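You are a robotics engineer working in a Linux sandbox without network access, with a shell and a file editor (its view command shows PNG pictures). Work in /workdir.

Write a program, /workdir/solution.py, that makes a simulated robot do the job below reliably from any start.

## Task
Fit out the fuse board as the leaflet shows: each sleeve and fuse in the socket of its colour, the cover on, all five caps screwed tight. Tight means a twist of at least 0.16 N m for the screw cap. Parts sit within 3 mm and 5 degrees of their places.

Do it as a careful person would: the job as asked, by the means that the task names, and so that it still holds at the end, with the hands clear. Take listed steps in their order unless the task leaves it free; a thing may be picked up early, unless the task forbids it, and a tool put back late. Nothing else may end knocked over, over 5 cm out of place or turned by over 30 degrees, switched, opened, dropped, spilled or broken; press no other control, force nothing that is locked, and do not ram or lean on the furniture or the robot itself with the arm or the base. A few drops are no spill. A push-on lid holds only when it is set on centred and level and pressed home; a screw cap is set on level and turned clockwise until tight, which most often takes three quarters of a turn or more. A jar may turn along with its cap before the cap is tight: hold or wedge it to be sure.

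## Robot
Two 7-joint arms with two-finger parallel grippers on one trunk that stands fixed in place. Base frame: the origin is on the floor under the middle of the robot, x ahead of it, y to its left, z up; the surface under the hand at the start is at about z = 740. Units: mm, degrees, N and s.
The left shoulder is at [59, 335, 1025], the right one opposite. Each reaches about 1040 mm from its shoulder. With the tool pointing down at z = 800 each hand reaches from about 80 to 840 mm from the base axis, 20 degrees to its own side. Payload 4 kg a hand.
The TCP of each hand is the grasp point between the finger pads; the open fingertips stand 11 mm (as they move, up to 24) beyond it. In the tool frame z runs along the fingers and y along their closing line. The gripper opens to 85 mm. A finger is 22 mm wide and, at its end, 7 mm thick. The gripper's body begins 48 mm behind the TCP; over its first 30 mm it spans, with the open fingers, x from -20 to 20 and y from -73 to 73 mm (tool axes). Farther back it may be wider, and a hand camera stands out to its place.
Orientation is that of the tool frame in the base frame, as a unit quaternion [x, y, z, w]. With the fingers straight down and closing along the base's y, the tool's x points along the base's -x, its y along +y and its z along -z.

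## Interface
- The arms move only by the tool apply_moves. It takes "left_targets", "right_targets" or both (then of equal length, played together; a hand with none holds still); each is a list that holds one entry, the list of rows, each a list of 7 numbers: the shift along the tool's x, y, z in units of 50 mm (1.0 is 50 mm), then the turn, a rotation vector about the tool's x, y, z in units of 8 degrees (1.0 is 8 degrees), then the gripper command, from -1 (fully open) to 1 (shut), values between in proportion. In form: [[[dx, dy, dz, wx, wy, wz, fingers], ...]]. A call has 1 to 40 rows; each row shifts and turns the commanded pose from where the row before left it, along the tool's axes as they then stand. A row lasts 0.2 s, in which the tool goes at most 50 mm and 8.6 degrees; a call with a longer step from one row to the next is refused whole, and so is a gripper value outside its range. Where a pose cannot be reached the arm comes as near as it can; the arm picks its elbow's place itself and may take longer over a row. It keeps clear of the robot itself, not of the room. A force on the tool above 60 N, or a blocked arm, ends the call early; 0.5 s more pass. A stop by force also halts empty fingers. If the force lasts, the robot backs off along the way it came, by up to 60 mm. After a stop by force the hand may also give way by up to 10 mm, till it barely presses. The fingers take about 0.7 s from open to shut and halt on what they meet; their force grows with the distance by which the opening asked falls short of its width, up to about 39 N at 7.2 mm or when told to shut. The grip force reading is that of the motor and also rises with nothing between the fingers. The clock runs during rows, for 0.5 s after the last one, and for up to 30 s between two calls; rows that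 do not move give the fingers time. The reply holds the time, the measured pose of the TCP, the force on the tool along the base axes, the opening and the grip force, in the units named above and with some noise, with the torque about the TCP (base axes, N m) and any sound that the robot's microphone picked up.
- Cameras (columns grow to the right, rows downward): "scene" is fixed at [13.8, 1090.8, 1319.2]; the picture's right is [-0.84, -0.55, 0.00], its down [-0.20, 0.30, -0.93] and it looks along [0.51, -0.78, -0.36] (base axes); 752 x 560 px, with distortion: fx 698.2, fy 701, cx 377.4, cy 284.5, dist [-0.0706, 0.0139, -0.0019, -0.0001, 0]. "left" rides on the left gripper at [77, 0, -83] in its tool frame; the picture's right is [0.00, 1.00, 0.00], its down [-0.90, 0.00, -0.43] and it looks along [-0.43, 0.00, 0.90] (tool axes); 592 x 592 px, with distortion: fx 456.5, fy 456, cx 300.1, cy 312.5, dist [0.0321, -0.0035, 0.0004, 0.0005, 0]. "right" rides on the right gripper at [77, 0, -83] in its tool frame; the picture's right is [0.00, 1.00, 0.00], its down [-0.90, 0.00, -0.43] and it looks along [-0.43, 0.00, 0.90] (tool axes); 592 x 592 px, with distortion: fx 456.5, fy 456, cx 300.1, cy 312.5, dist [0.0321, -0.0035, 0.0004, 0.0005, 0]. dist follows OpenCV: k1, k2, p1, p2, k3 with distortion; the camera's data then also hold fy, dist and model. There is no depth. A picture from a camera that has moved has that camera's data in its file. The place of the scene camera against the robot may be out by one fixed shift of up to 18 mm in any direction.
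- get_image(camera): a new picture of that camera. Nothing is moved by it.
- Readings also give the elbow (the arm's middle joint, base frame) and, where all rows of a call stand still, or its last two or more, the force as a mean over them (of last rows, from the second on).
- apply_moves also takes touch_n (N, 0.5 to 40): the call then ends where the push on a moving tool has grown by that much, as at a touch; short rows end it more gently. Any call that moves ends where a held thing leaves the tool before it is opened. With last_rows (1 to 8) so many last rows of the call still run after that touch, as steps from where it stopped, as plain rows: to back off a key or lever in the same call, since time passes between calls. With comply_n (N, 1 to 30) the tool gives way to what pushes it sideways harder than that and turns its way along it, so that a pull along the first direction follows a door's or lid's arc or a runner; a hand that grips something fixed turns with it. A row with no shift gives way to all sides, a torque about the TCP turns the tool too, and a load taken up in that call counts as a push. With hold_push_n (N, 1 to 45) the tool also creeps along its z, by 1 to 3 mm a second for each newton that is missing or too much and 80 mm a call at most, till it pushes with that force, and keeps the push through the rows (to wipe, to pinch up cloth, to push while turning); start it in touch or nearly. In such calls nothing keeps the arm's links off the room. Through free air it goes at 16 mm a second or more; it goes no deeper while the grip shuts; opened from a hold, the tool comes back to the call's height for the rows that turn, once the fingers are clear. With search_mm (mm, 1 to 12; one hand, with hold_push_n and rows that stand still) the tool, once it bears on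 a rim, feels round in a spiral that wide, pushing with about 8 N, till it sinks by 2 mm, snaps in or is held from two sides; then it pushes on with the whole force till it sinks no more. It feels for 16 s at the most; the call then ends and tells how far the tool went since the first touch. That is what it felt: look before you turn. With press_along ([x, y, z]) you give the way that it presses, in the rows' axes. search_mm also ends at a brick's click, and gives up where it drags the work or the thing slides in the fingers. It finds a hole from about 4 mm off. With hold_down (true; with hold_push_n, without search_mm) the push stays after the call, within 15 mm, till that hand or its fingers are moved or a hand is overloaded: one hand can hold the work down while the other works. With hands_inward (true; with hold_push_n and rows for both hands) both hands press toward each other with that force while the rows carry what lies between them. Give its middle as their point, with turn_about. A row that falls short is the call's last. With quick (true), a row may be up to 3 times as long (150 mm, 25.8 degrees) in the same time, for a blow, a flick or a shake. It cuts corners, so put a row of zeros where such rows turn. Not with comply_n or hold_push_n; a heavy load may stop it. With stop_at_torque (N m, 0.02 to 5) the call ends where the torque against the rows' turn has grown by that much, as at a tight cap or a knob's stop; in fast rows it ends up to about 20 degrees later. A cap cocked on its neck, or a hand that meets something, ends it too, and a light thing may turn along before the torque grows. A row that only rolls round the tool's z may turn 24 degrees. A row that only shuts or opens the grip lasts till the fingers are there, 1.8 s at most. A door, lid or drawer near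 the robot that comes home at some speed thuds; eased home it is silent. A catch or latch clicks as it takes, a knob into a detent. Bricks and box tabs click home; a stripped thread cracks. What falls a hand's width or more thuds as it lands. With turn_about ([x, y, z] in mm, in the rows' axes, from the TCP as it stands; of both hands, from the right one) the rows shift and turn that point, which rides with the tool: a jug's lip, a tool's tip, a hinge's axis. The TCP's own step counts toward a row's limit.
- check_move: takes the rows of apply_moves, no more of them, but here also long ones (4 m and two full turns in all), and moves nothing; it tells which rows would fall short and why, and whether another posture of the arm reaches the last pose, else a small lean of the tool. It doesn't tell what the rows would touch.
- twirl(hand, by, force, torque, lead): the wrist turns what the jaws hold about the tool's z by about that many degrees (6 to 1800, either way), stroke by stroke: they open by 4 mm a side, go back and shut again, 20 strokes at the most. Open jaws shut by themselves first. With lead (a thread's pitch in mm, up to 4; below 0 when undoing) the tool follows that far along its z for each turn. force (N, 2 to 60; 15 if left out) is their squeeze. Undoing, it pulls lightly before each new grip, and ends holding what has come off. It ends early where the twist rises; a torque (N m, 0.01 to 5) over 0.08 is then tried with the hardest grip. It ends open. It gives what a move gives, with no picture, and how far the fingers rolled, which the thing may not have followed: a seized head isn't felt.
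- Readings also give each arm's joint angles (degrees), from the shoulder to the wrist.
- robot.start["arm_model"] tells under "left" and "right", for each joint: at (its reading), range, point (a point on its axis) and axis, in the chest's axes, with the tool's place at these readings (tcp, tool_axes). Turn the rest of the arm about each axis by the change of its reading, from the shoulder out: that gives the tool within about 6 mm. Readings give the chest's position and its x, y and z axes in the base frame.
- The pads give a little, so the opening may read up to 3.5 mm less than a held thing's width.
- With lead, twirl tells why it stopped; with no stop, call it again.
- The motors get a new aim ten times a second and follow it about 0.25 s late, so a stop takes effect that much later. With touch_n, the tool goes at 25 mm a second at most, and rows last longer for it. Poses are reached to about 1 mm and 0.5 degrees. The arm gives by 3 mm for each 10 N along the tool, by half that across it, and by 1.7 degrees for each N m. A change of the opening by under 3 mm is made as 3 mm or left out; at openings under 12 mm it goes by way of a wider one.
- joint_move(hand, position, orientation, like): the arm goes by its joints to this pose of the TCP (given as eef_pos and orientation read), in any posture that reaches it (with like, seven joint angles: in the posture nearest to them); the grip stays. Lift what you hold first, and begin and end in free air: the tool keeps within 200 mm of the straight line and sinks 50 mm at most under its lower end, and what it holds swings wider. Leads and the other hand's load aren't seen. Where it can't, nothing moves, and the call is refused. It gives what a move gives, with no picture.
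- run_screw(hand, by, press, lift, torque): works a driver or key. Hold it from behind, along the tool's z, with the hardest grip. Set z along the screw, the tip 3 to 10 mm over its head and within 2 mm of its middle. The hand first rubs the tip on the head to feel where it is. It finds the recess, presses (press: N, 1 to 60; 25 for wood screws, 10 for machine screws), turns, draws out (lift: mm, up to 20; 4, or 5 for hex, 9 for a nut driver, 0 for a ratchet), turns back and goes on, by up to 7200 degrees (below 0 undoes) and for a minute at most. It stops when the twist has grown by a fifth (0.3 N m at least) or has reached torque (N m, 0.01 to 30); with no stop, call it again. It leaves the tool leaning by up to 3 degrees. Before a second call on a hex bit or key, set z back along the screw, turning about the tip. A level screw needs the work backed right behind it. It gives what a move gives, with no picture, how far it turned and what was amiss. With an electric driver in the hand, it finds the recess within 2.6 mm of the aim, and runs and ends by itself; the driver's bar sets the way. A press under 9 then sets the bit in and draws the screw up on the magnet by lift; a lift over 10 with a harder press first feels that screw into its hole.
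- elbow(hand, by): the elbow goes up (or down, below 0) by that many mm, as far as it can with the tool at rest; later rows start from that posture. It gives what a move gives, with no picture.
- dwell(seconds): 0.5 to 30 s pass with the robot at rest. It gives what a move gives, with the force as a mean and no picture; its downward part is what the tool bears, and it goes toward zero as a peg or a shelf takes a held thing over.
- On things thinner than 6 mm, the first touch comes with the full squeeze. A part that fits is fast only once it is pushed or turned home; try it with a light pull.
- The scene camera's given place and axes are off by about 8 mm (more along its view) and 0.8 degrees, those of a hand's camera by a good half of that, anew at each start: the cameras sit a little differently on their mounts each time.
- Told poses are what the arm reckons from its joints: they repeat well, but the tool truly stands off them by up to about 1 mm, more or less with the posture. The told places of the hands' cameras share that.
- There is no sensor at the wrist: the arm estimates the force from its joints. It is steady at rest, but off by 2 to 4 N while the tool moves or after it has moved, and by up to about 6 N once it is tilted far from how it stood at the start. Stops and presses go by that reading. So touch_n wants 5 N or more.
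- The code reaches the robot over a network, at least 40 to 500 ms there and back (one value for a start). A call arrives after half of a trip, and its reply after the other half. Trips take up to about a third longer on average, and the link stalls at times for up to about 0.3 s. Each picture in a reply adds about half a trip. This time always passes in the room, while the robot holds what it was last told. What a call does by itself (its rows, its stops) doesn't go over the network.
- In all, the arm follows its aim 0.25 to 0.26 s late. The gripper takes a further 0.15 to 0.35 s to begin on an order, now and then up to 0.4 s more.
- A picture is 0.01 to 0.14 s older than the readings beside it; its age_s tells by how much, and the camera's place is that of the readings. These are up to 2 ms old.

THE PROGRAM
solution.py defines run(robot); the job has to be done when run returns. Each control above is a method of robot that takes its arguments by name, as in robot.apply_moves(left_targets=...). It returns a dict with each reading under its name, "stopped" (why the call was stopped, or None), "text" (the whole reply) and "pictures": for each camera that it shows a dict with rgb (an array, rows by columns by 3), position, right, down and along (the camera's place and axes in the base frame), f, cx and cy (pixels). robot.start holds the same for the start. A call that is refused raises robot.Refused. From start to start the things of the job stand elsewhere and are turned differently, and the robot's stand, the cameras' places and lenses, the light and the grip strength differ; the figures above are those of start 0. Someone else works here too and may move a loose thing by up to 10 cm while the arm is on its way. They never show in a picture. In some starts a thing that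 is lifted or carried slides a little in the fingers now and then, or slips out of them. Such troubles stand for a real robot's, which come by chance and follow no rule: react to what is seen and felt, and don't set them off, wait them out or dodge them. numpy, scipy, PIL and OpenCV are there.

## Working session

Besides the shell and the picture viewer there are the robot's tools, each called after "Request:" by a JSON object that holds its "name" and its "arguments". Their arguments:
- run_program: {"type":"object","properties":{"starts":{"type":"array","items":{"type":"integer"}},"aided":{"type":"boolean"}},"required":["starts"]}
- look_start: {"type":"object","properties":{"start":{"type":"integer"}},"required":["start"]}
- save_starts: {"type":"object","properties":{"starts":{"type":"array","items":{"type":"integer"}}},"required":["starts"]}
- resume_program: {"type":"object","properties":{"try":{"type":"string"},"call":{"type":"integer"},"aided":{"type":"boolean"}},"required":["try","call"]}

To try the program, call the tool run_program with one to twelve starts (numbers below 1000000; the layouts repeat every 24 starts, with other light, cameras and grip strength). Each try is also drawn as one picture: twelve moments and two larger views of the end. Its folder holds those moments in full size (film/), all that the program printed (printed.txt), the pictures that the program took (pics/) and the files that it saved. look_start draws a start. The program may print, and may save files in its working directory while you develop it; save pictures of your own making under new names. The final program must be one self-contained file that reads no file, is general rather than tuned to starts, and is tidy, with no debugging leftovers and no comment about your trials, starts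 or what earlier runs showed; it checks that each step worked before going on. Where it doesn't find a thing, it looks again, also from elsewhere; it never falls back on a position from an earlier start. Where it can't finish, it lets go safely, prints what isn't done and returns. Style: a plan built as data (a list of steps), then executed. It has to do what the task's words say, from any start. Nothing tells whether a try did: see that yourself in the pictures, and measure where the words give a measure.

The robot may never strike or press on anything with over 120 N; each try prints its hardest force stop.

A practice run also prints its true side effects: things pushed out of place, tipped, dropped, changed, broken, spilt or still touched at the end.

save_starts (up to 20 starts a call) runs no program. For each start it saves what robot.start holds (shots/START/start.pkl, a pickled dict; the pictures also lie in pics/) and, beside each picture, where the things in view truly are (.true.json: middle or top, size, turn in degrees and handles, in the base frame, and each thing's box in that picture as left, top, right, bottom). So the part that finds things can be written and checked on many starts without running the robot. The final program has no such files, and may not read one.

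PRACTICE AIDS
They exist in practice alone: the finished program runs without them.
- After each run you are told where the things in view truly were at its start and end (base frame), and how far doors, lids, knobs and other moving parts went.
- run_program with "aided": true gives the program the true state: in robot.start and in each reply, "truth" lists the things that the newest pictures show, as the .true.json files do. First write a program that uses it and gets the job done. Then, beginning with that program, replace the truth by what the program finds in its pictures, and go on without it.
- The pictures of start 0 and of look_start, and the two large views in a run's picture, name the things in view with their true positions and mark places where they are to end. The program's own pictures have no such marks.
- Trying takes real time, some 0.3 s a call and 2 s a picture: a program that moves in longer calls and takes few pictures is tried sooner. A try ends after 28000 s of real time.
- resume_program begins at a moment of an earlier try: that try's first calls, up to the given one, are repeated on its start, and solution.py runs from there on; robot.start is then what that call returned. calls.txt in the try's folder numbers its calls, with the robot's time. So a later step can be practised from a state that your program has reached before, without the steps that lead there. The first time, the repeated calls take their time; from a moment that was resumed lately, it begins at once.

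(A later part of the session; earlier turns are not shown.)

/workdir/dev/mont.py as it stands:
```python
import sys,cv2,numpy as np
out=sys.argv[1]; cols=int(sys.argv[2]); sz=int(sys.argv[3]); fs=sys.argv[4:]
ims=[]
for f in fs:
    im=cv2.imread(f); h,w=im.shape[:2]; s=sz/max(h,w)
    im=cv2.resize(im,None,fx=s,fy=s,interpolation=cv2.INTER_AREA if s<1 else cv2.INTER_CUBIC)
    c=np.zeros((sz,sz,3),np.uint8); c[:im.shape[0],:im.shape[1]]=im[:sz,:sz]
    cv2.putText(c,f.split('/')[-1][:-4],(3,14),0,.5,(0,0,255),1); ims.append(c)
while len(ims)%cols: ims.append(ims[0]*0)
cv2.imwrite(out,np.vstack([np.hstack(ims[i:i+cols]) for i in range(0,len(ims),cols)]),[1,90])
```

```bash
cd /workdir/runs/005_start0; python3 - <<'E'
import cv2,numpy as np
ims=[cv2.resize(cv2.imread(f'leaf{i}.png')[::-1,::-1],None,fx=1.5,fy=1.5,interpolation=cv2.INTER_CUBIC) for i in (2,3,4,5)]
cv2.imwrite('../../view/m.jpg',np.vstack([np.hstack(ims[:2]),np.hstack(ims[2:])]))
E
python3 ../../dev/mont.py ../../view/m2.jpg 3 592 side1.png side2.png side3.png side4.png cal8.png cal9.png; head -30 printed.txt
```

```text
go left [ 560  380 1000] err [0.4 0.5 0.4] ang [-0.2  0.1  0.1] None F [-0.7, -2.4, 0.2] w 85.1 0.0 t 2.1 [] 0.5
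go right [ 600  -30 1050] err [ 0.5 -0.3  0.2] ang [-0.3  0.3 -0.2] None F [1.5, -1.8, -0.2] w 85.1 0.0 t 4.2 [] 0.5
go right [ 780   70 1000] err [-0.1  0.3  1.4] ang [ 0.4 -0.3  0.2] None F [1.8, -1.7, -1.8] w 85.1 0.1 t 7.1 [] 0.6
go right [ 780 -100 1000] err [-0.1  0.3  0.3] ang [ 0.1 -0.1  0. ] None F [1.7, 0.1, 0.1] w 85.1 0.1 t 10.2 [] 0.6
go right [760  70 900] err [ 0.1 -1.7  0.2] ang [-0.1  0.2 -0. ] None F [1.3, -0.7, -1.3] w 85.1 0.0 t 13.1 [] 0.5
go right [ 760 -100  900] err [ 0.   1.5 -0.9] ang [-0.1 -0.  -0. ] None F [1.3, -1.8, 0.1] w 85.1 0.0 t 16.0 [] 0.6
go right [650. -45. 830.] err [-0.1 -0.3  0.5] ang [ 0.  -0.2 -0.2] None F [0.1, 0.5, -0.6] w 85.1 0.1 t 18.1 [] 0.4
go right [640. -45. 900.] err [ 0.2 -0.6 -0.3] ang [-0.1 -0.1  0.2] None F [0.2, -0.3, -0.6] w 85.1 0.1 t 20.4 [] 0.4
go right [645.  -53.7 830. ] err [-0.1  0.3 -0.7] ang [ 0.3  0.1 -0.1] None F [-0.2, 2.2, 0.4] w 85.1 0.1 t 23.3 [] 0.6
go right [640. -45. 900.] err [-0.2  0.3  0.3] ang [-0.1 -0.2 -0. ] None F [-0.3, 1.5, -1.1] w 85.1 0.1 t 24.8 [] 0.3
go right [635.  -53.7 830. ] err [-0.3 -0.5 -0.1] ang [-0.3  0.2  0. ] None F [-0.9, 1.4, 0.1] w 85.1 0.0 t 27.7 [] 0.6
go right [640. -45. 900.] err [0.  0.4 0.8] ang [ 0.1 -0.1  0.2] None F [0.1, 1.4, -0.7] w 85.1 0.0 t 29.3 [] 0.3
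go right [645.  -36.3 830. ] err [-0.1 -0.7  2.8] ang [ 0.1  0.3 -8. ] None F [0.5, 2.0, -1.2] w 85.1 0.1 t 36.5 [] 1.6
go right [640. -45. 900.] err [  4.5   7.4 -65. ] ang [ 0.1  0.2 -8. ] None F [-0.2, 1.5, -1.1] w 85.1 0.1 t 37.8 [] 0.3
go right [700 -45 830] err [-0.3  0.2  0.1] ang [0.1 0.  0.1] None F [-1.3, 1.2, -2.7] w 85.1 0.0 t 40.5 [] 0.5
go right [ 700 -157  830] err [-0.6  0.   0.1] ang [ 0.3 -0.2 -0.1] None F [-1.0, 1.0, -1.4] w 85.1 0.2 t 42.2 [] 0.4
go right [ 560 -140  850] err [ 0.5 -1.1  0.8] ang [-0.1  0.1  0.2] None F [2.1, -1.2, -1.4] w 85.1 0.0 t 45.0 [] 0.5
go right [ 600 -140  815] err [ 0.4 -0.1 -1.2] ang [-0.3 -0.1 -0.1] None F [3.1, -2.1, -1.3] w 85.1 0.1 t 46.1 [] 0.3
go right [ 560 -140  900] err [-0.5  0.3  1.1] ang [-0.2 -0.2 -0.1] None F [2.4, -1.6, -1.1] w 85.1 0.0 t 47.9 [] 0.3
go right [ 500 -300  950] err [ 0.7 -0.7  0.4] ang [0.5 0.3 0.2] None F [0.4, 0.5, -0.7] w 85.1 0.1 t 50.0 [] 0.7
go left [560 286 880] err [-0.1 -0.1  0.5] ang [-0.3 -0.1 -0.2] None F [0.6, 0.5, 0.1] w 85.1 0.0 t 54.4 [] 0.9
go left [560 286 800] err [-0.1  0.2 -0.4] ang [ 0.4 -0.1 -0.2] None F [0.8, 1.4, -2.2] w 85.1 0.1 t 55.8 [] 0.6
go left [530 411 800] err [-1.1  0.3  0.3] ang [-0.1  0.2 -0. ] None F [0.1, 0.9, -1.4] w 85.1 0.1 t 57.8 [] 0.4
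go left [530 411 900] err [ 0.6 -1.1 -0.2] ang [ 0.1 -0.2 -0.1] None F [-0.8, -2.0, 1.1] w 85.1 0.2 t 61.1 [] 0.7
go right [ 530 -400  900] err [-0.9 -1.1 -0.1] ang [-0.1  0.1 -0.2] None F [1.7, -3.1, -0.9] w 85.1 0.1 t 63.3 [] 0.7
go right [ 530 -400  800] err [1.1 0.8 0. ] ang [ 0.  -0.1  0. ] None F [2.5, -1.9, -1.4] w 85.1 0.1 t 64.8 [] 0.3
go right [ 530 -400  900] err [-0.4  0.5  0.5] ang [-0.3 -0.3  0. ] None F [-1.4, 2.5, -0.4] w 85.1 0.0 t 67.8 [] 0.7
-1 85.1 0.0 68.8
-0.5 64.0 0.1 70.7
0 42.0 0.0 72.5
```

View /workdir/view/m.jpg

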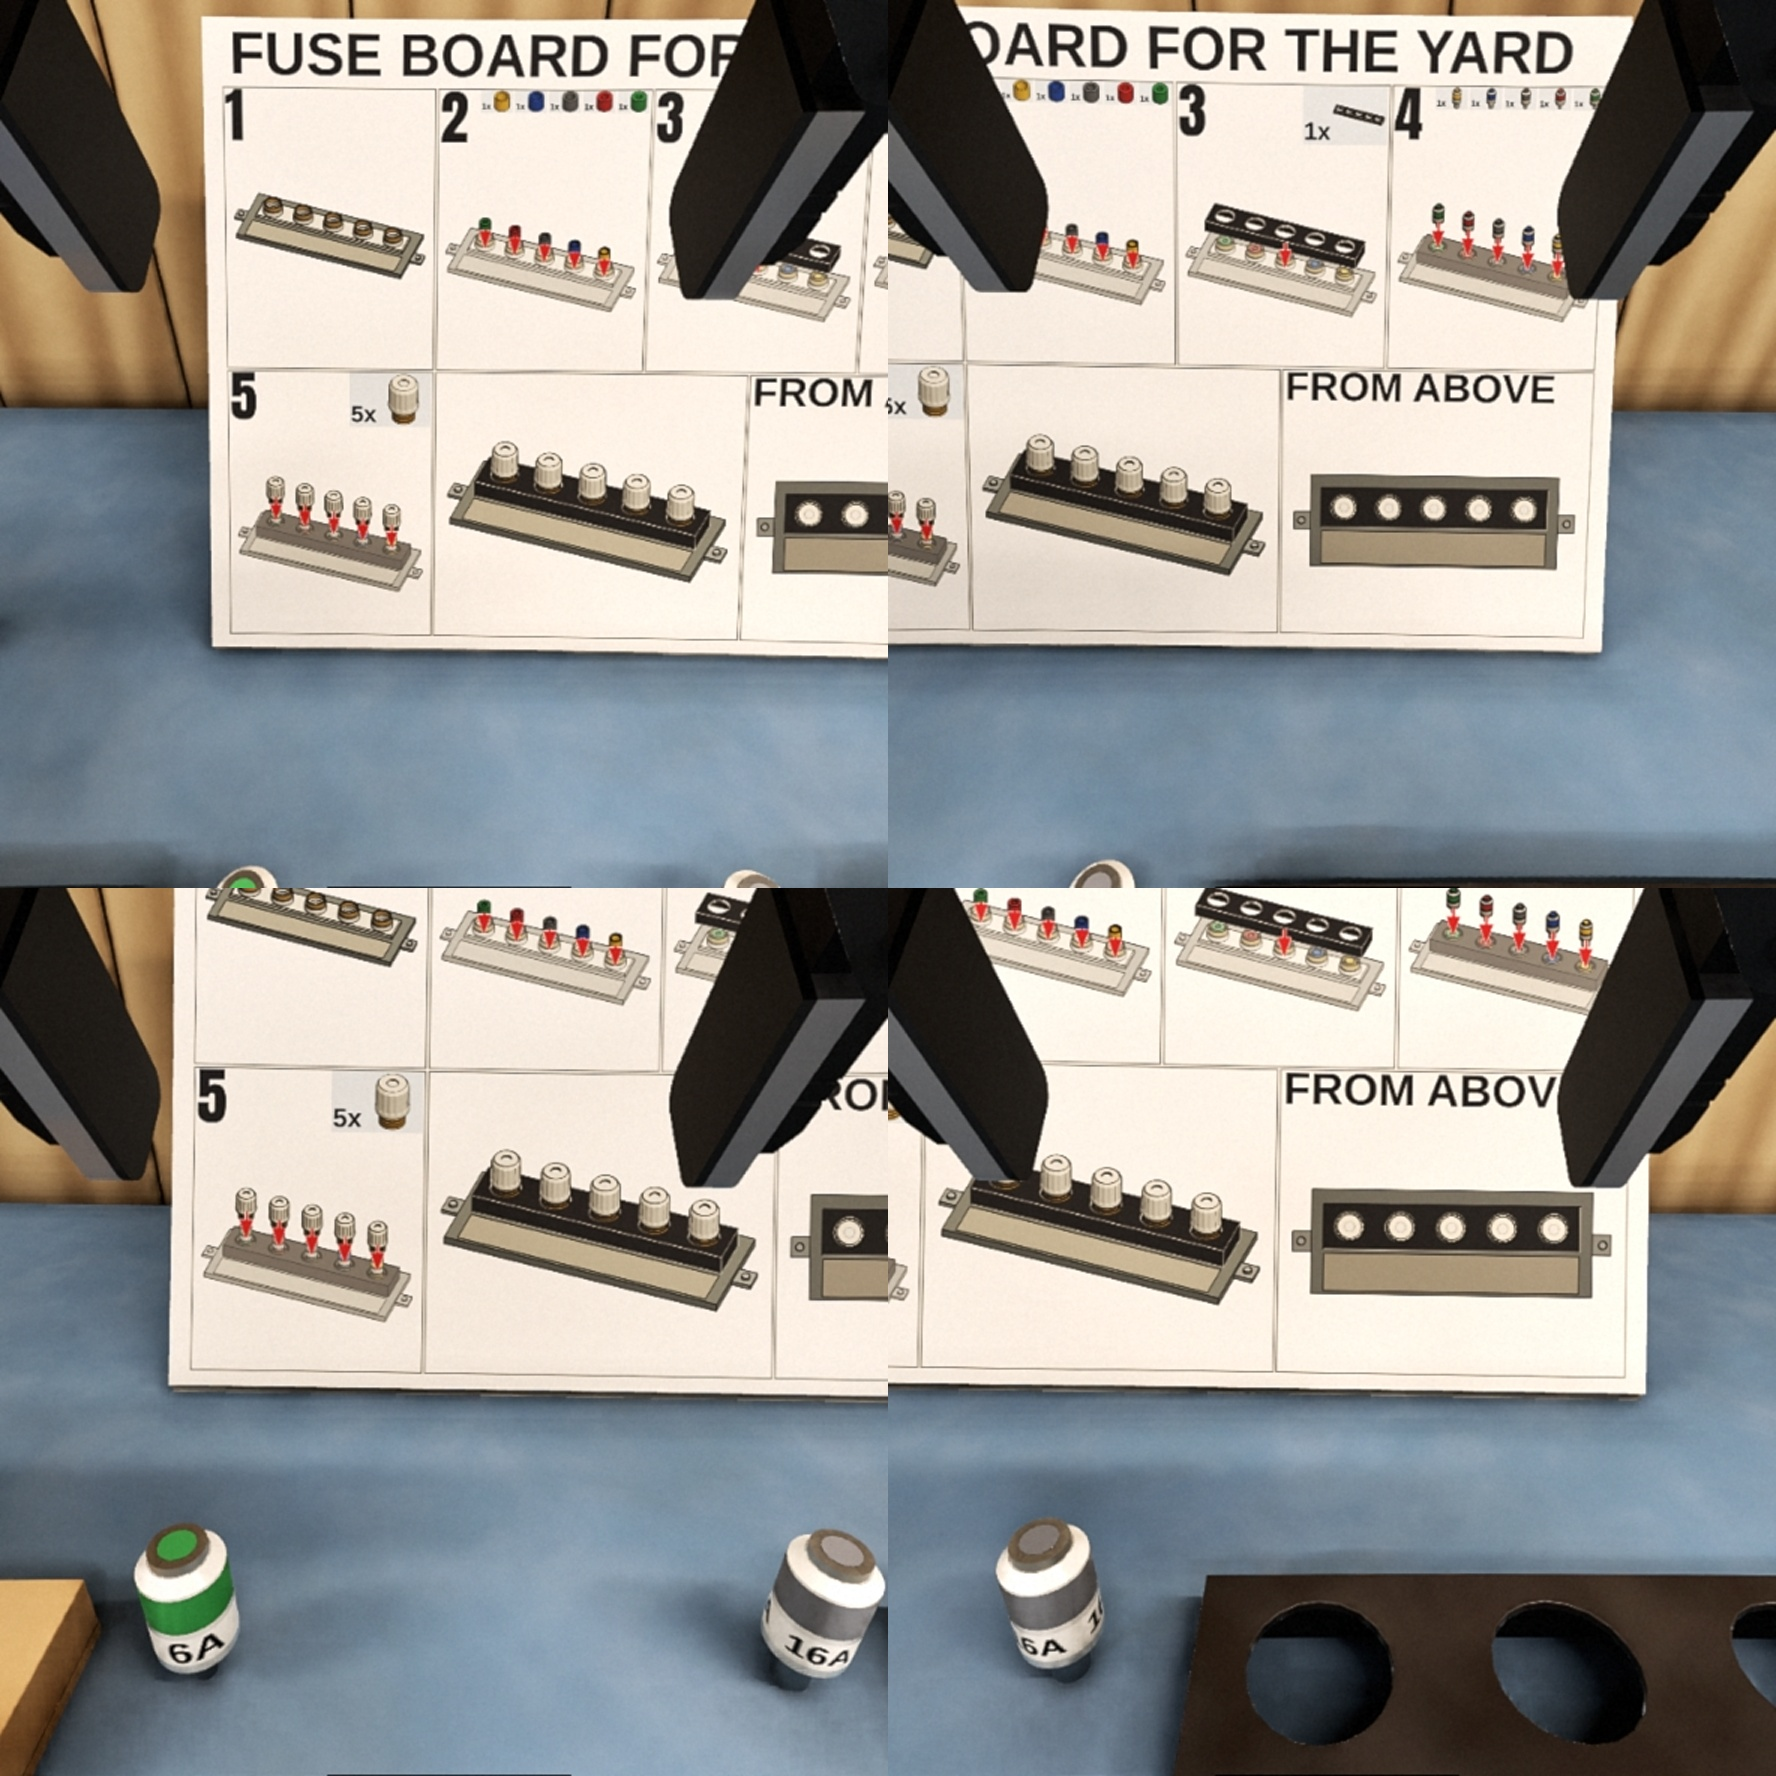

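View /workdir/view/m2.jpg

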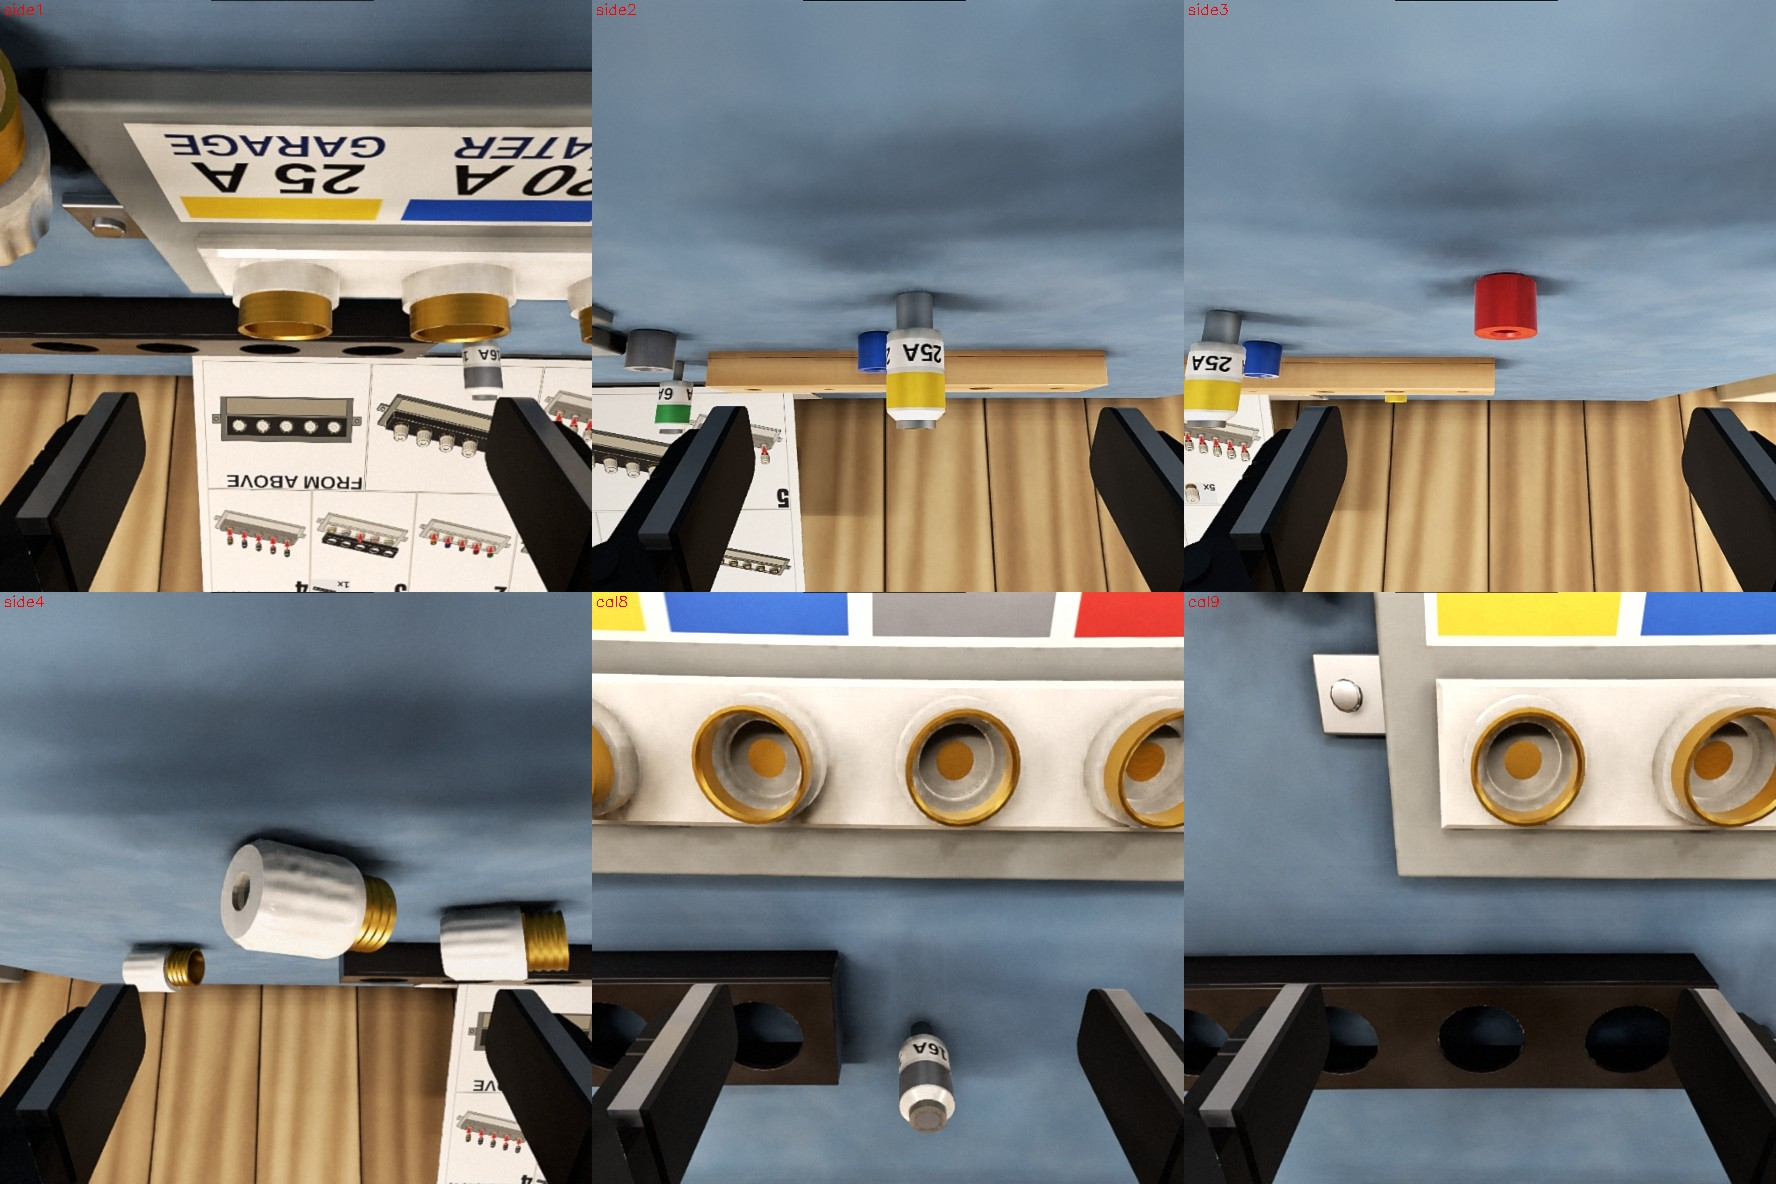

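```bash
cd /workdir; python3 - <<'E'
import pickle,numpy as np,cv2
from scipy.spatial.transform import Rotation as Rot
np.set_printoptions(precision=4,suppress=True,linewidth=200)
ims=[]
for i in range(24):
    s=pickle.load(open(f'shots/{i}/start.pkl','rb'))
    for h in ('left','right'):
        p=s['pictures'][h]; R=np.array(s['arm_model'][h]['tool_axes']).T
        C=np.array([p['right'],p['down'],p['along']]).T
        if i<6: print(i,h,R.T@(p['position']-s[h+'_eef_pos']),(R.T@C)[:,2],(R.T@C)[:,0],p['f'],p['fy'],p['cx'],p['cy'],p['dist'])
    if i%2==1: ims+= [cv2.resize(s['pictures'][h]['rgb'][...,::-1],(300,300),interpolation=cv2.INTER_AREA) for h in ('right','left')]
cv2.imwrite('view/m.jpg',np.vstack([np.hstack(ims[i:i+6]) for i in range(0,24,6)]))
E
grep -c . runs/005_start0/calls.txt; ls runs/005_start0/film | head -30
```

```text
0 left [ 78.0494   0.8537 -83.247 ] [-0.4315 -0.      0.9023] [0.     1.     0.0001] 456.5 456.0 300.1 312.5 [ 0.0321 -0.0035  0.0004  0.0005  0.    ]
0 right [ 76.0838   0.4288 -83.0062] [-0.431  -0.0001  0.9023] [-0.0002  1.     -0.    ] 456.5 456.0 300.1 312.5 [ 0.0321 -0.0035  0.0004  0.0005  0.    ]
1 left [ 76.8257   1.3429 -83.0668] [-0.4306 -0.0003  0.9026] [-0.001   1.     -0.0002] 456.5 456.0 300.1 312.5 [ 0.0321 -0.0035  0.0004  0.0005  0.    ]
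1 right [ 75.9083  -0.0848 -82.7924] [-0.4308 -0.0001  0.9026] [-0.0009  1.     -0.0003] 456.5 456.0 300.1 312.5 [ 0.0321 -0.0035  0.0004  0.0005  0.    ]
2 left [ 75.8582  -0.7552 -82.7388] [-0.4312 -0.0001  0.9022] [-0.0004  1.      0.    ] 456.5 456.0 300.1 312.5 [ 0.0321 -0.0035  0.0004  0.0005  0.    ]
2 right [ 77.483   -0.4521 -82.8157] [-0.4313 -0.0006  0.9022] [-0.0004  1.      0.0005] 456.5 456.0 300.1 312.5 [ 0.0321 -0.0035  0.0004  0.0005  0.    ]
3 left [ 76.9666   1.7083 -83.2383] [-0.4301  0.0001  0.9029] [0.0004 1.     0.0002] 456.5 456.0 300.1 312.5 [ 0.0321 -0.0035  0.0004  0.0005  0.    ]
3 right [ 76.0848  -0.3194 -82.9151] [-0.4301  0.0005  0.9027] [ 0.0007  1.     -0.0002] 456.5 456.0 300.1 312.5 [ 0.0321 -0.0035  0.0004  0.0005  0.    ]
4 left [ 76.067    1.1841 -82.8306] [-0.4293  0.0002  0.9032] [0.0007 1.     0.0002] 456.5 456.0 300.1 312.5 [ 0.0321 -0.0035  0.0004  0.0005  0.    ]
4 right [ 75.917   -0.6751 -83.0762] [-0.4294  0.      0.9031] [0.0009 1.     0.0004] 456.5 456.0 300.1 312.5 [ 0.0321 -0.0035  0.0004  0.0005  0.    ]
5 left [ 77.5897   1.0374 -83.3081] [-0.4294 -0.0002  0.903 ] [0.0006 1.     0.0006] 456.5 456.0 300.1 312.5 [ 0.0321 -0.0035  0.0004  0.0005  0.    ]
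5 right [ 76.0009   0.1998 -82.6912] [-0.4295 -0.      0.9031] [0.001  1.     0.0005] 456.5 456.0 300.1 312.5 [ 0.0321 -0.0035  0.0004  0.0005  0.    ]
60
00_0s.png
01_7s.png
02_18s.png
03_23s.png
04_29s.png
05_36s.png
06_48s.png
07_54s.png
08_61s.png
09_68s.png
10_79s.png
11_80s.png
```

View /workdir/view/m.jpg

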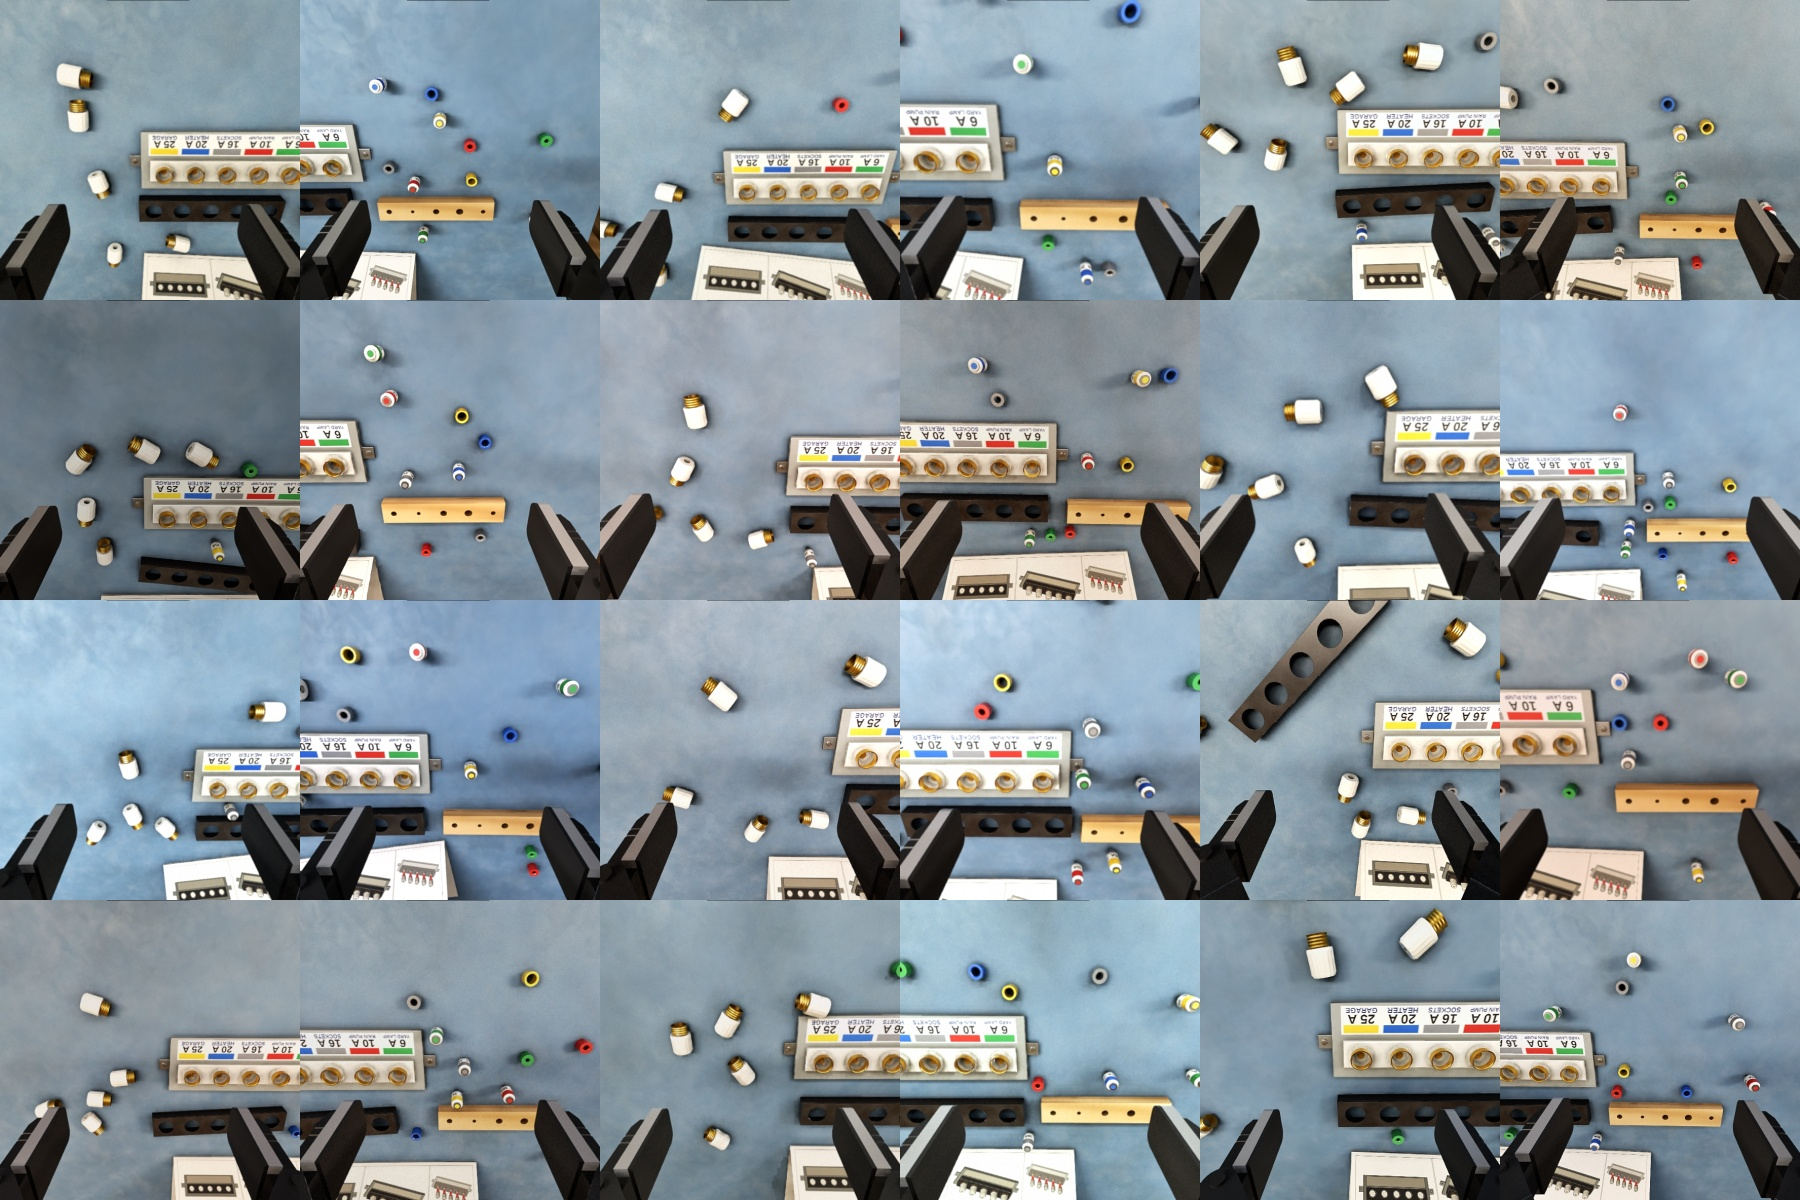

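```bash
cd /workdir; python3 - <<'E'
import pickle,numpy as np,cv2,re
from scipy.spatial.transform import Rotation as Rot
np.set_printoptions(precision=2,suppress=True,linewidth=200)
s=pickle.load(open(f'shots/0/start.pkl','rb'))
p=s['pictures']['right']; R=np.array(s['arm_model']['right']['tool_axes']).T
M=R.T@np.array([p['right'],p['down'],p['along']]).T
lines=[l for l in open('runs/005_start0/printed.txt') if l.startswith('go right')]
names=['leaf1','leaf2','leaf3','leaf4','leaf5']+[f'cal{i}' for i in range(10)]
for n,l in zip(names,lines):
    a=re.findall(r'\[([^\]]*)\]',l); t=np.array(a[0].split(),float)+np.array(a[1].split(),float)
    r=pickle.load(open(f'runs/005_start0/{n}.pkl','rb')); p=r['pictures']['right']
    Rt=np.array([p['right'],p['down'],p['along']]).T@M.T
    print(n,t,Rt.T@(p['position']-t),p['age_s'])
print(r['text'],r['taken'])
E
cd runs/005_start0;  python3 ../../dev/mont.py ../../view/m2.jpg 4 440 cal[0-7].png fing-1.png fing0.png fing0.5.png fing1.png
```

```text
leaf1 [ 600.5  -30.3 1050.2] [ 76.26   0.55 -82.88] 0.034
leaf2 [ 779.9   70.3 1001.4] [ 76.4    0.08 -81.88] 0.032
leaf3 [ 779.9  -99.7 1000.3] [ 76.64   0.38 -82.34] 0.048
leaf4 [760.1  68.3 900.2] [ 76.37   0.56 -82.16] 0.035
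leaf5 [760.  -98.5 899.1] [ 76.63   0.09 -82.53] 0.032
cal0 [649.9 -45.3 830.5] [ 76.71   1.02 -81.88] 0.032
cal1 [640.2 -45.6 899.7] [ 76.27   0.24 -82.92] 0.035
cal2 [644.9 -53.4 829.3] [ 77.12   0.66 -83.14] 0.032
cal3 [639.8 -44.7 900.3] [ 77.08   1.13 -82.82] 0.032
cal4 [634.7 -54.2 829.9] [ 77.97   0.29 -82.86] 0.039
cal5 [640.  -44.6 900.8] [ 77.31   0.96 -82.5 ] 0.029
cal6 [644.9 -37.  832.8] [ 76.39  -0.64 -82.91] 0.043
cal7 [644.5 -37.6 835. ] [ 76.21  -0.17 -82.92] 0.031
cal8 [699.7 -44.8 830.1] [ 75.98   0.03 -82.9 ] 0.042
cal9 [ 699.4 -157.   830.1] [ 75.7   -0.16 -82.78] 0.051
taken 
```

View /workdir/view/m2.jpg

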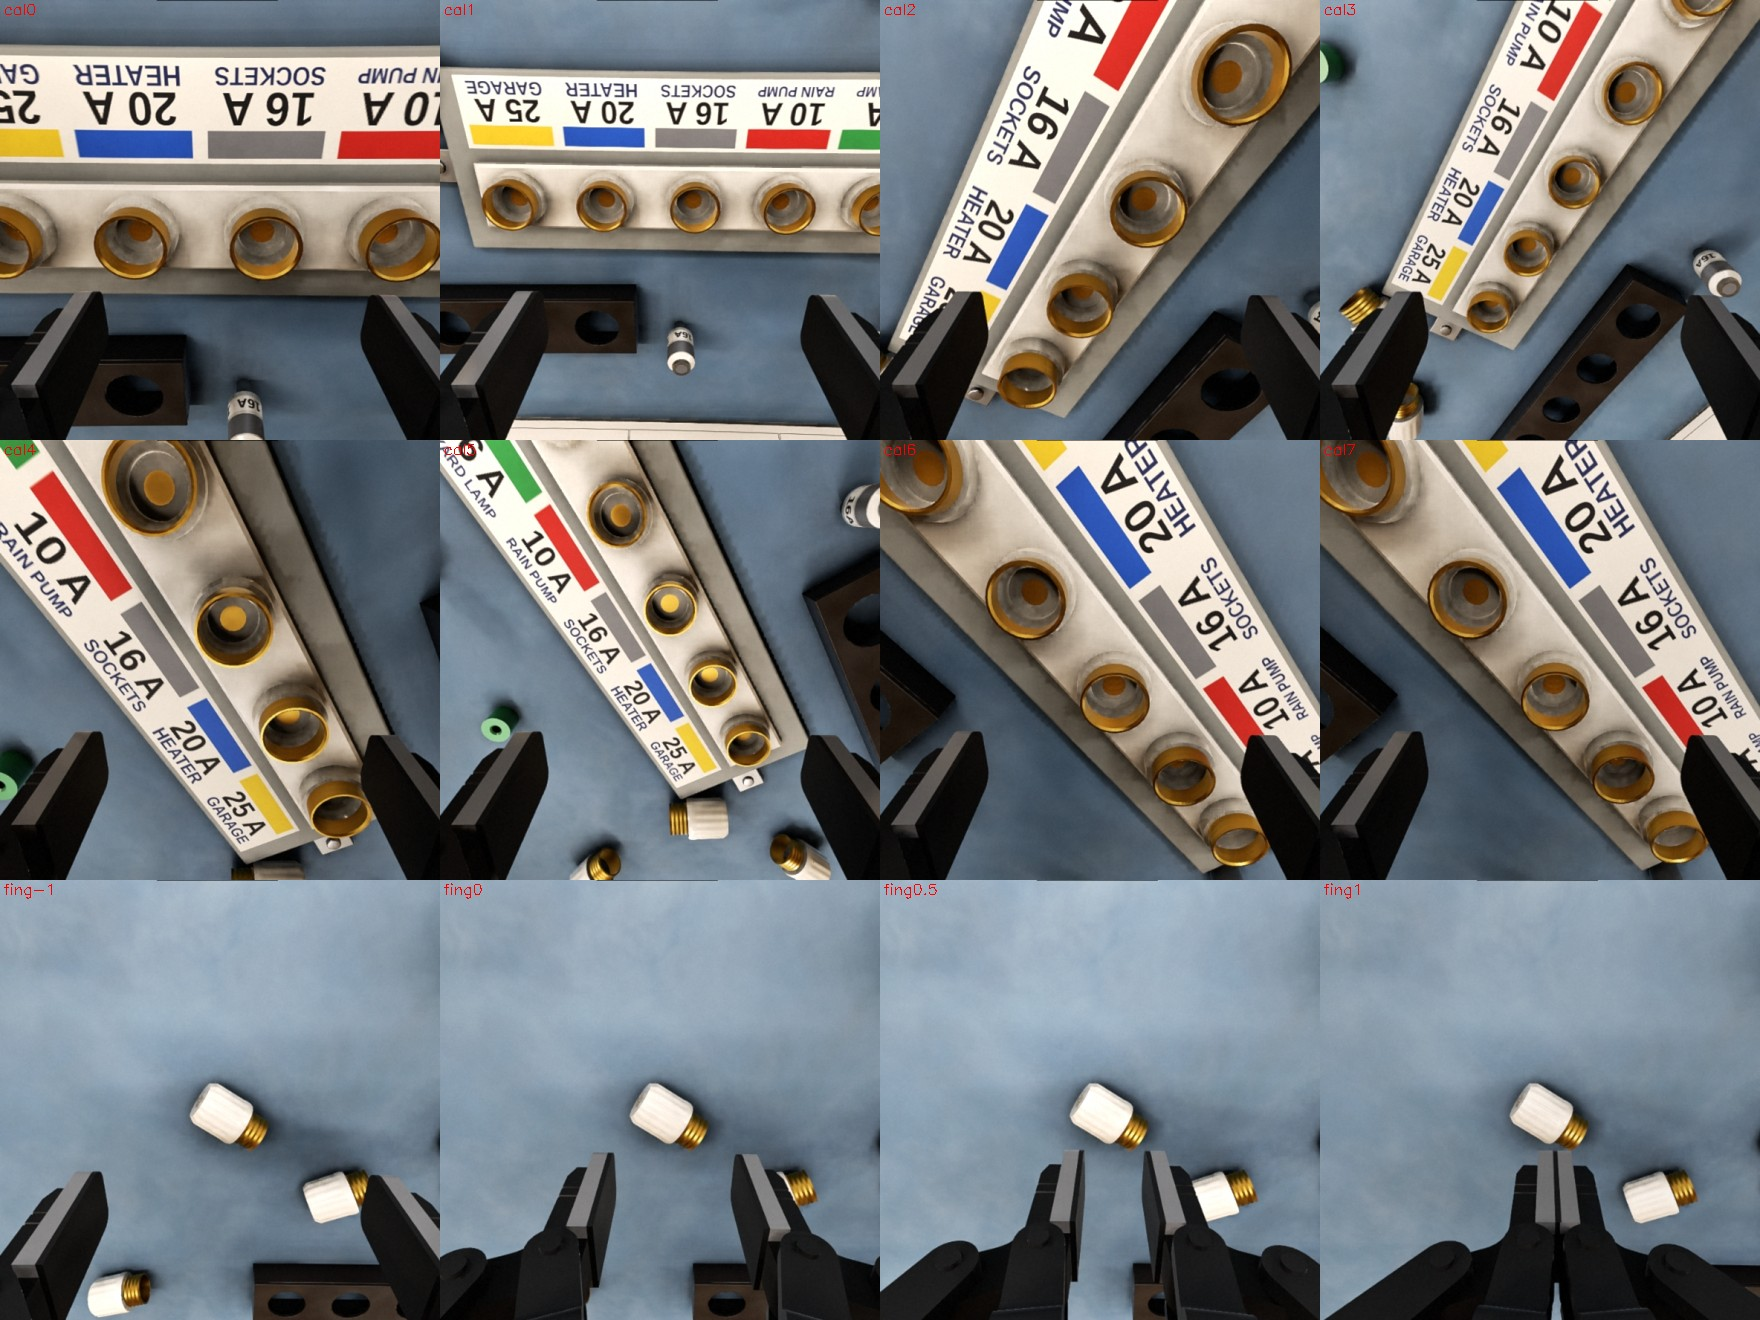

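```bash
cd /workdir; cat > dev/geo.py <<'E'
import numpy as np, cv2, pickle
from scipy.spatial.transform import Rotation as Rot
from scipy.optimize import least_squares
np.set_printoptions(precision=2,suppress=True,linewidth=200)
def rv(v): return Rot.from_rotvec(np.radians(v)).as_matrix()
class V:
    def __init__(s,pic,d=np.zeros(6)):
        s.pic=pic; s.rgb=pic['rgb']; R=np.array([pic['right'],pic['down'],pic['along']]).T
        u,_,vt=np.linalg.svd(R); s.R0=u@vt; s.p0=np.array(pic['position'],float); s.set(d)
        s.f=np.array([pic['f'],pic['fy']]); s.c=np.array([pic['cx'],pic['cy']]); s.k=np.array(pic['dist'],float)
    def set(s,d):
        s.R=s.R0@rv(d[3:]); s.p=s.p0+s.R0@d[:3]; return s
    def proj(s,P):
        q=(np.asarray(P)-s.p)@s.R; x=q[...,0]/q[...,2]; y=q[...,1]/q[...,2]; r=x*x+y*y; k=s.k
        m=1+k[0]*r+k[1]*r*r
        return np.stack([x*m+2*k[2]*x*y+k[3]*(r+2*x*x),y*m+k[2]*(r+2*y*y)+2*k[3]*x*y],-1)*s.f+s.c
    def ray(s,uv):
        K=np.array([[s.f[0],0,s.c[0]],[0,s.f[1],s.c[1]],[0,0,1]])
        n=cv2.undistortPoints(np.asarray(uv,float).reshape(-1,1,2),K,s.k).reshape(-1,2)
        return np.c_[n,np.ones(len(n))]@s.R.T
    def on(s,uv,z):
        d=s.ray(uv); return s.p+d*((z-s.p[2])/d[:,2])[:,None]
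    def rect(s,o,a,b,w,h):
        g=np.asarray(o)+np.arange(w)[None,:,None]*np.asarray(a)+np.arange(h)[:,None,None]*np.asarray(b)
        uv=s.proj(g).astype(np.float32); return cv2.remap(s.rgb,uv[...,0],uv[...,1],cv2.INTER_CUBIC)
def load(f,d=np.zeros(6)):
    r=pickle.load(open(f,'rb')); return V(list(r['pictures'].values())[0],d)
E
cat > dev/b1.py <<'E'
import sys; sys.path.insert(0,'dev')
from geo import *
fs=[f'runs/005_start0/cal{i}.pkl' for i in range(9)]+[f'runs/004_start0/board{i}.pkl' for i in (1,2,3,4)]+['runs/005_start0/side1.pkl']
vs=[load(f) for f in fs]
v=vs[1]
print(v.on([[98,170],[153,197],[168,171],[275,197],[344,272],[220,272]],750))
def samp(v,uv): return cv2.remap(v.rgb.astype(np.float32),uv[...,0].astype(np.float32),uv[...,1].astype(np.float32),cv2.INTER_LINEAR)
def model(x):
    bx,by,yaw,z,pitch,w,h=x
    P=[];N=[];K=[]
    for i in range(5):
        cy=(i-2)*pitch
        for t in np.linspace(-.4,.4,9):
            for s in (-1,1): P.append([s*h/2,cy+t*w,0]);N.append([s,0,0]);K.append(i)
        for t in np.linspace(-.3,.3,4):
            for s in (-1,1): P.append([t*h,cy+s*w/2,0]);N.append([0,s,0]);K.append(i)
    R=rv([0,0,yaw]); return np.array(P)@R.T+[bx,by,z],np.array(N)@R.T,np.array(K)
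v=vs[1]
c=v.on([[344,184],[220,184]],750); print(c)
x=np.r_[c[0,:2],0,750,56,49,13,np.zeros(6)]
for rng in (10,8,5,3,2,2):
    obs=[]
    P,N,K=model(x[:7])
    for v in vs:
        v.set(x[7:]); uv=v.proj(P); T=np.cross(N,[0,0,1]); t=v.proj(P+T*.1)-uv; n=np.c_[t[:,1],-t[:,0]]; n/=np.linalg.norm(n,axis=1)[:,None]
        n*=np.sign(((v.proj(P+N*.1)-uv)*n).sum(1))[:,None]
        ss=np.arange(-rng-1,rng+1.01,.25); pr=samp(v,uv[:,None]+ss[None,:,None]*n[:,None]).min(2)
        g=pr[:,8:]-pr[:,:-8]; j=g.argmax(1); ok=(g.max(1)>40)&(uv>8).all(1)&(uv<584).all(1)&(j>0)&(j<g.shape[1]-1)&(pr.max(1)>150)&((uv[:,1]<385)|(abs(uv[:,0]-315)<160))
        w=np.clip(g-.5*g.max(1)[:,None],0,None)*(abs(np.arange(g.shape[1])-j[:,None])<8); off=(w*ss[4:-4]).sum(1)/(w.sum(1)+1e-6)
        obs.append((ok,uv+off[:,None]*n,n))
    def res(x):
        P,N,K=model(x[:7])
        return [((v.set(x[7:]).proj(P)-q)*n).sum(1)[ok] for v,(ok,q,n) in zip(vs,obs)]
    x=least_squares(lambda x:np.concatenate(res(x)),x,loss='soft_l1').x
    print(x,[(len(r),round(float(np.sqrt(np.mean(r**2))),2)) for r in res(x)])
np.save('dev/cal0_right.npy',x)
E
python3 dev/b1.py
```

```text
[[ 598.4  -144.24  750.  ]
 [ 611.19 -119.39  750.  ]
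 [ 598.57 -110.31  750.  ]
 [ 610.86  -58.21  750.  ]
 [ 650.9   -21.7   750.  ]
 [ 651.1   -88.84  750.  ]]
[[604.42 -23.81 750.  ]
 [604.61 -85.36 750.  ]]
[605.43 -27.33  -0.01 747.36  58.71  51.5   12.5   -2.39  -2.21   6.87  -0.05   0.    -0.54] [(80, 0.86), (96, 2.73), (16, 8.89), (36, 7.33), (20, 11.28), (29, 10.09), (63, 2.27), (63, 2.31), (36, 1.18), (98, 2.17), (79, 3.2), (82, 1.67), (50, 2.49), (35, 7.62)]
[608.15 -29.04  -0.05 749.27  59.87  52.68  12.46  -3.07   1.25   6.21   0.01  -0.27  -0.6 ] [(84, 0.31), (116, 0.3), (35, 4.39), (74, 3.0), (29, 8.33), (32, 7.81), (60, 0.65), (61, 0.96), (41, 0.46), (118, 0.77), (87, 0.5), (85, 0.3), (59, 0.32), (34, 0.38)]
[608.58 -29.28  -0.04 749.56  59.93  52.77  12.39  -3.07   1.71   6.06  -0.01  -0.33  -0.64] [(84, 0.32), (115, 0.29), (69, 0.48), (98, 0.18), (108, 0.21), (118, 0.62), (75, 0.42), (75, 0.88), (42, 0.58), (118, 0.27), (85, 0.46), (84, 0.24), (58, 0.44), (47, 0.4)]
[608.58 -29.28  -0.04 749.56  59.93  52.76  12.39  -3.06   1.71   6.06  -0.01  -0.33  -0.63] [(84, 0.32), (115, 0.3), (69, 0.48), (98, 0.18), (109, 0.21), (118, 0.24), (75, 0.42), (75, 0.89), (42, 0.58), (118, 0.27), (85, 0.45), (84, 0.24), (58, 0.43), (47, 0.4)]
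[608.58 -29.28  -0.04 749.56  59.93  52.76  12.39  -3.06   1.71   6.07  -0.01  -0.33  -0.64] [(84, 0.32), (115, 0.3), (69, 0.48), (98, 0.18), (109, 0.21), (118, 0.24), (75, 0.42), (75, 0.88), (42, 0.58), (118, 0.27), (85, 0.45), (84, 0.25), (58, 0.43), (47, 0.38)]
[608.58 -29.28  -0.04 749.56  59.93  52.76  12.39  -3.06   1.71   6.07  -0.01  -0.33  -0.64] [(84, 0.32), (115, 0.3), (69, 0.48), (98, 0.18), (109, 0.21), (118, 0.24), (75, 0.42), (75, 0.88), (42, 0.58), (118, 0.27), (85, 0.45), (84, 0.25), (58, 0.43), (47, 0.38)]
```

```bash
cd /workdir; cat > dev/b2.py <<'E'
import sys; sys.path.insert(0,'dev')
from geo import *
x=np.load('dev/cal0_right.npy'); d=x[7:]
def grid(im,s,x0,y0,step=5):
    im=im[...,::-1].copy()
    for k in range(int(np.ceil(x0/step)),int((x0+im.shape[1]/s)/step)+1):
        c=int(round((k*step-x0)*s)); cv2.line(im,(c,0),(c,8 if k%2 else 16),(0,0,255),1)
        if k%2==0: cv2.putText(im,str(k*step),(c+2,26),0,.4,(0,0,255))
    for k in range(int(np.ceil(y0/step)),int((y0+im.shape[0]/s)/step)+1):
        c=int(round((k*step-y0)*s)); cv2.line(im,(0,c),(8 if k%2 else 16,c),(0,0,255),1)
        if k%2==0: cv2.putText(im,str(k*step),(18,c+4),0,.4,(0,0,255))
    return im
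if __name__=='__main__':
    v=load('runs/005_start0/cal1.pkl',d)
    a=grid(v.rect([x[0]-50,x[1]-200,x[3]],[0,.2,0],[.2,0,0],1700,700),5,-200,-50)
    v=load('runs/005_start0/side1.pkl',d)
    b=grid(v.rect([x[0]+46,x[1]-150,800],[0,.1,0],[0,0,-.1],1700,700),10,-150,-60)
    cv2.imwrite('view/m.jpg',np.vstack([a,b]))
E
python3 dev/b2.py
```

```text
(no output)
```

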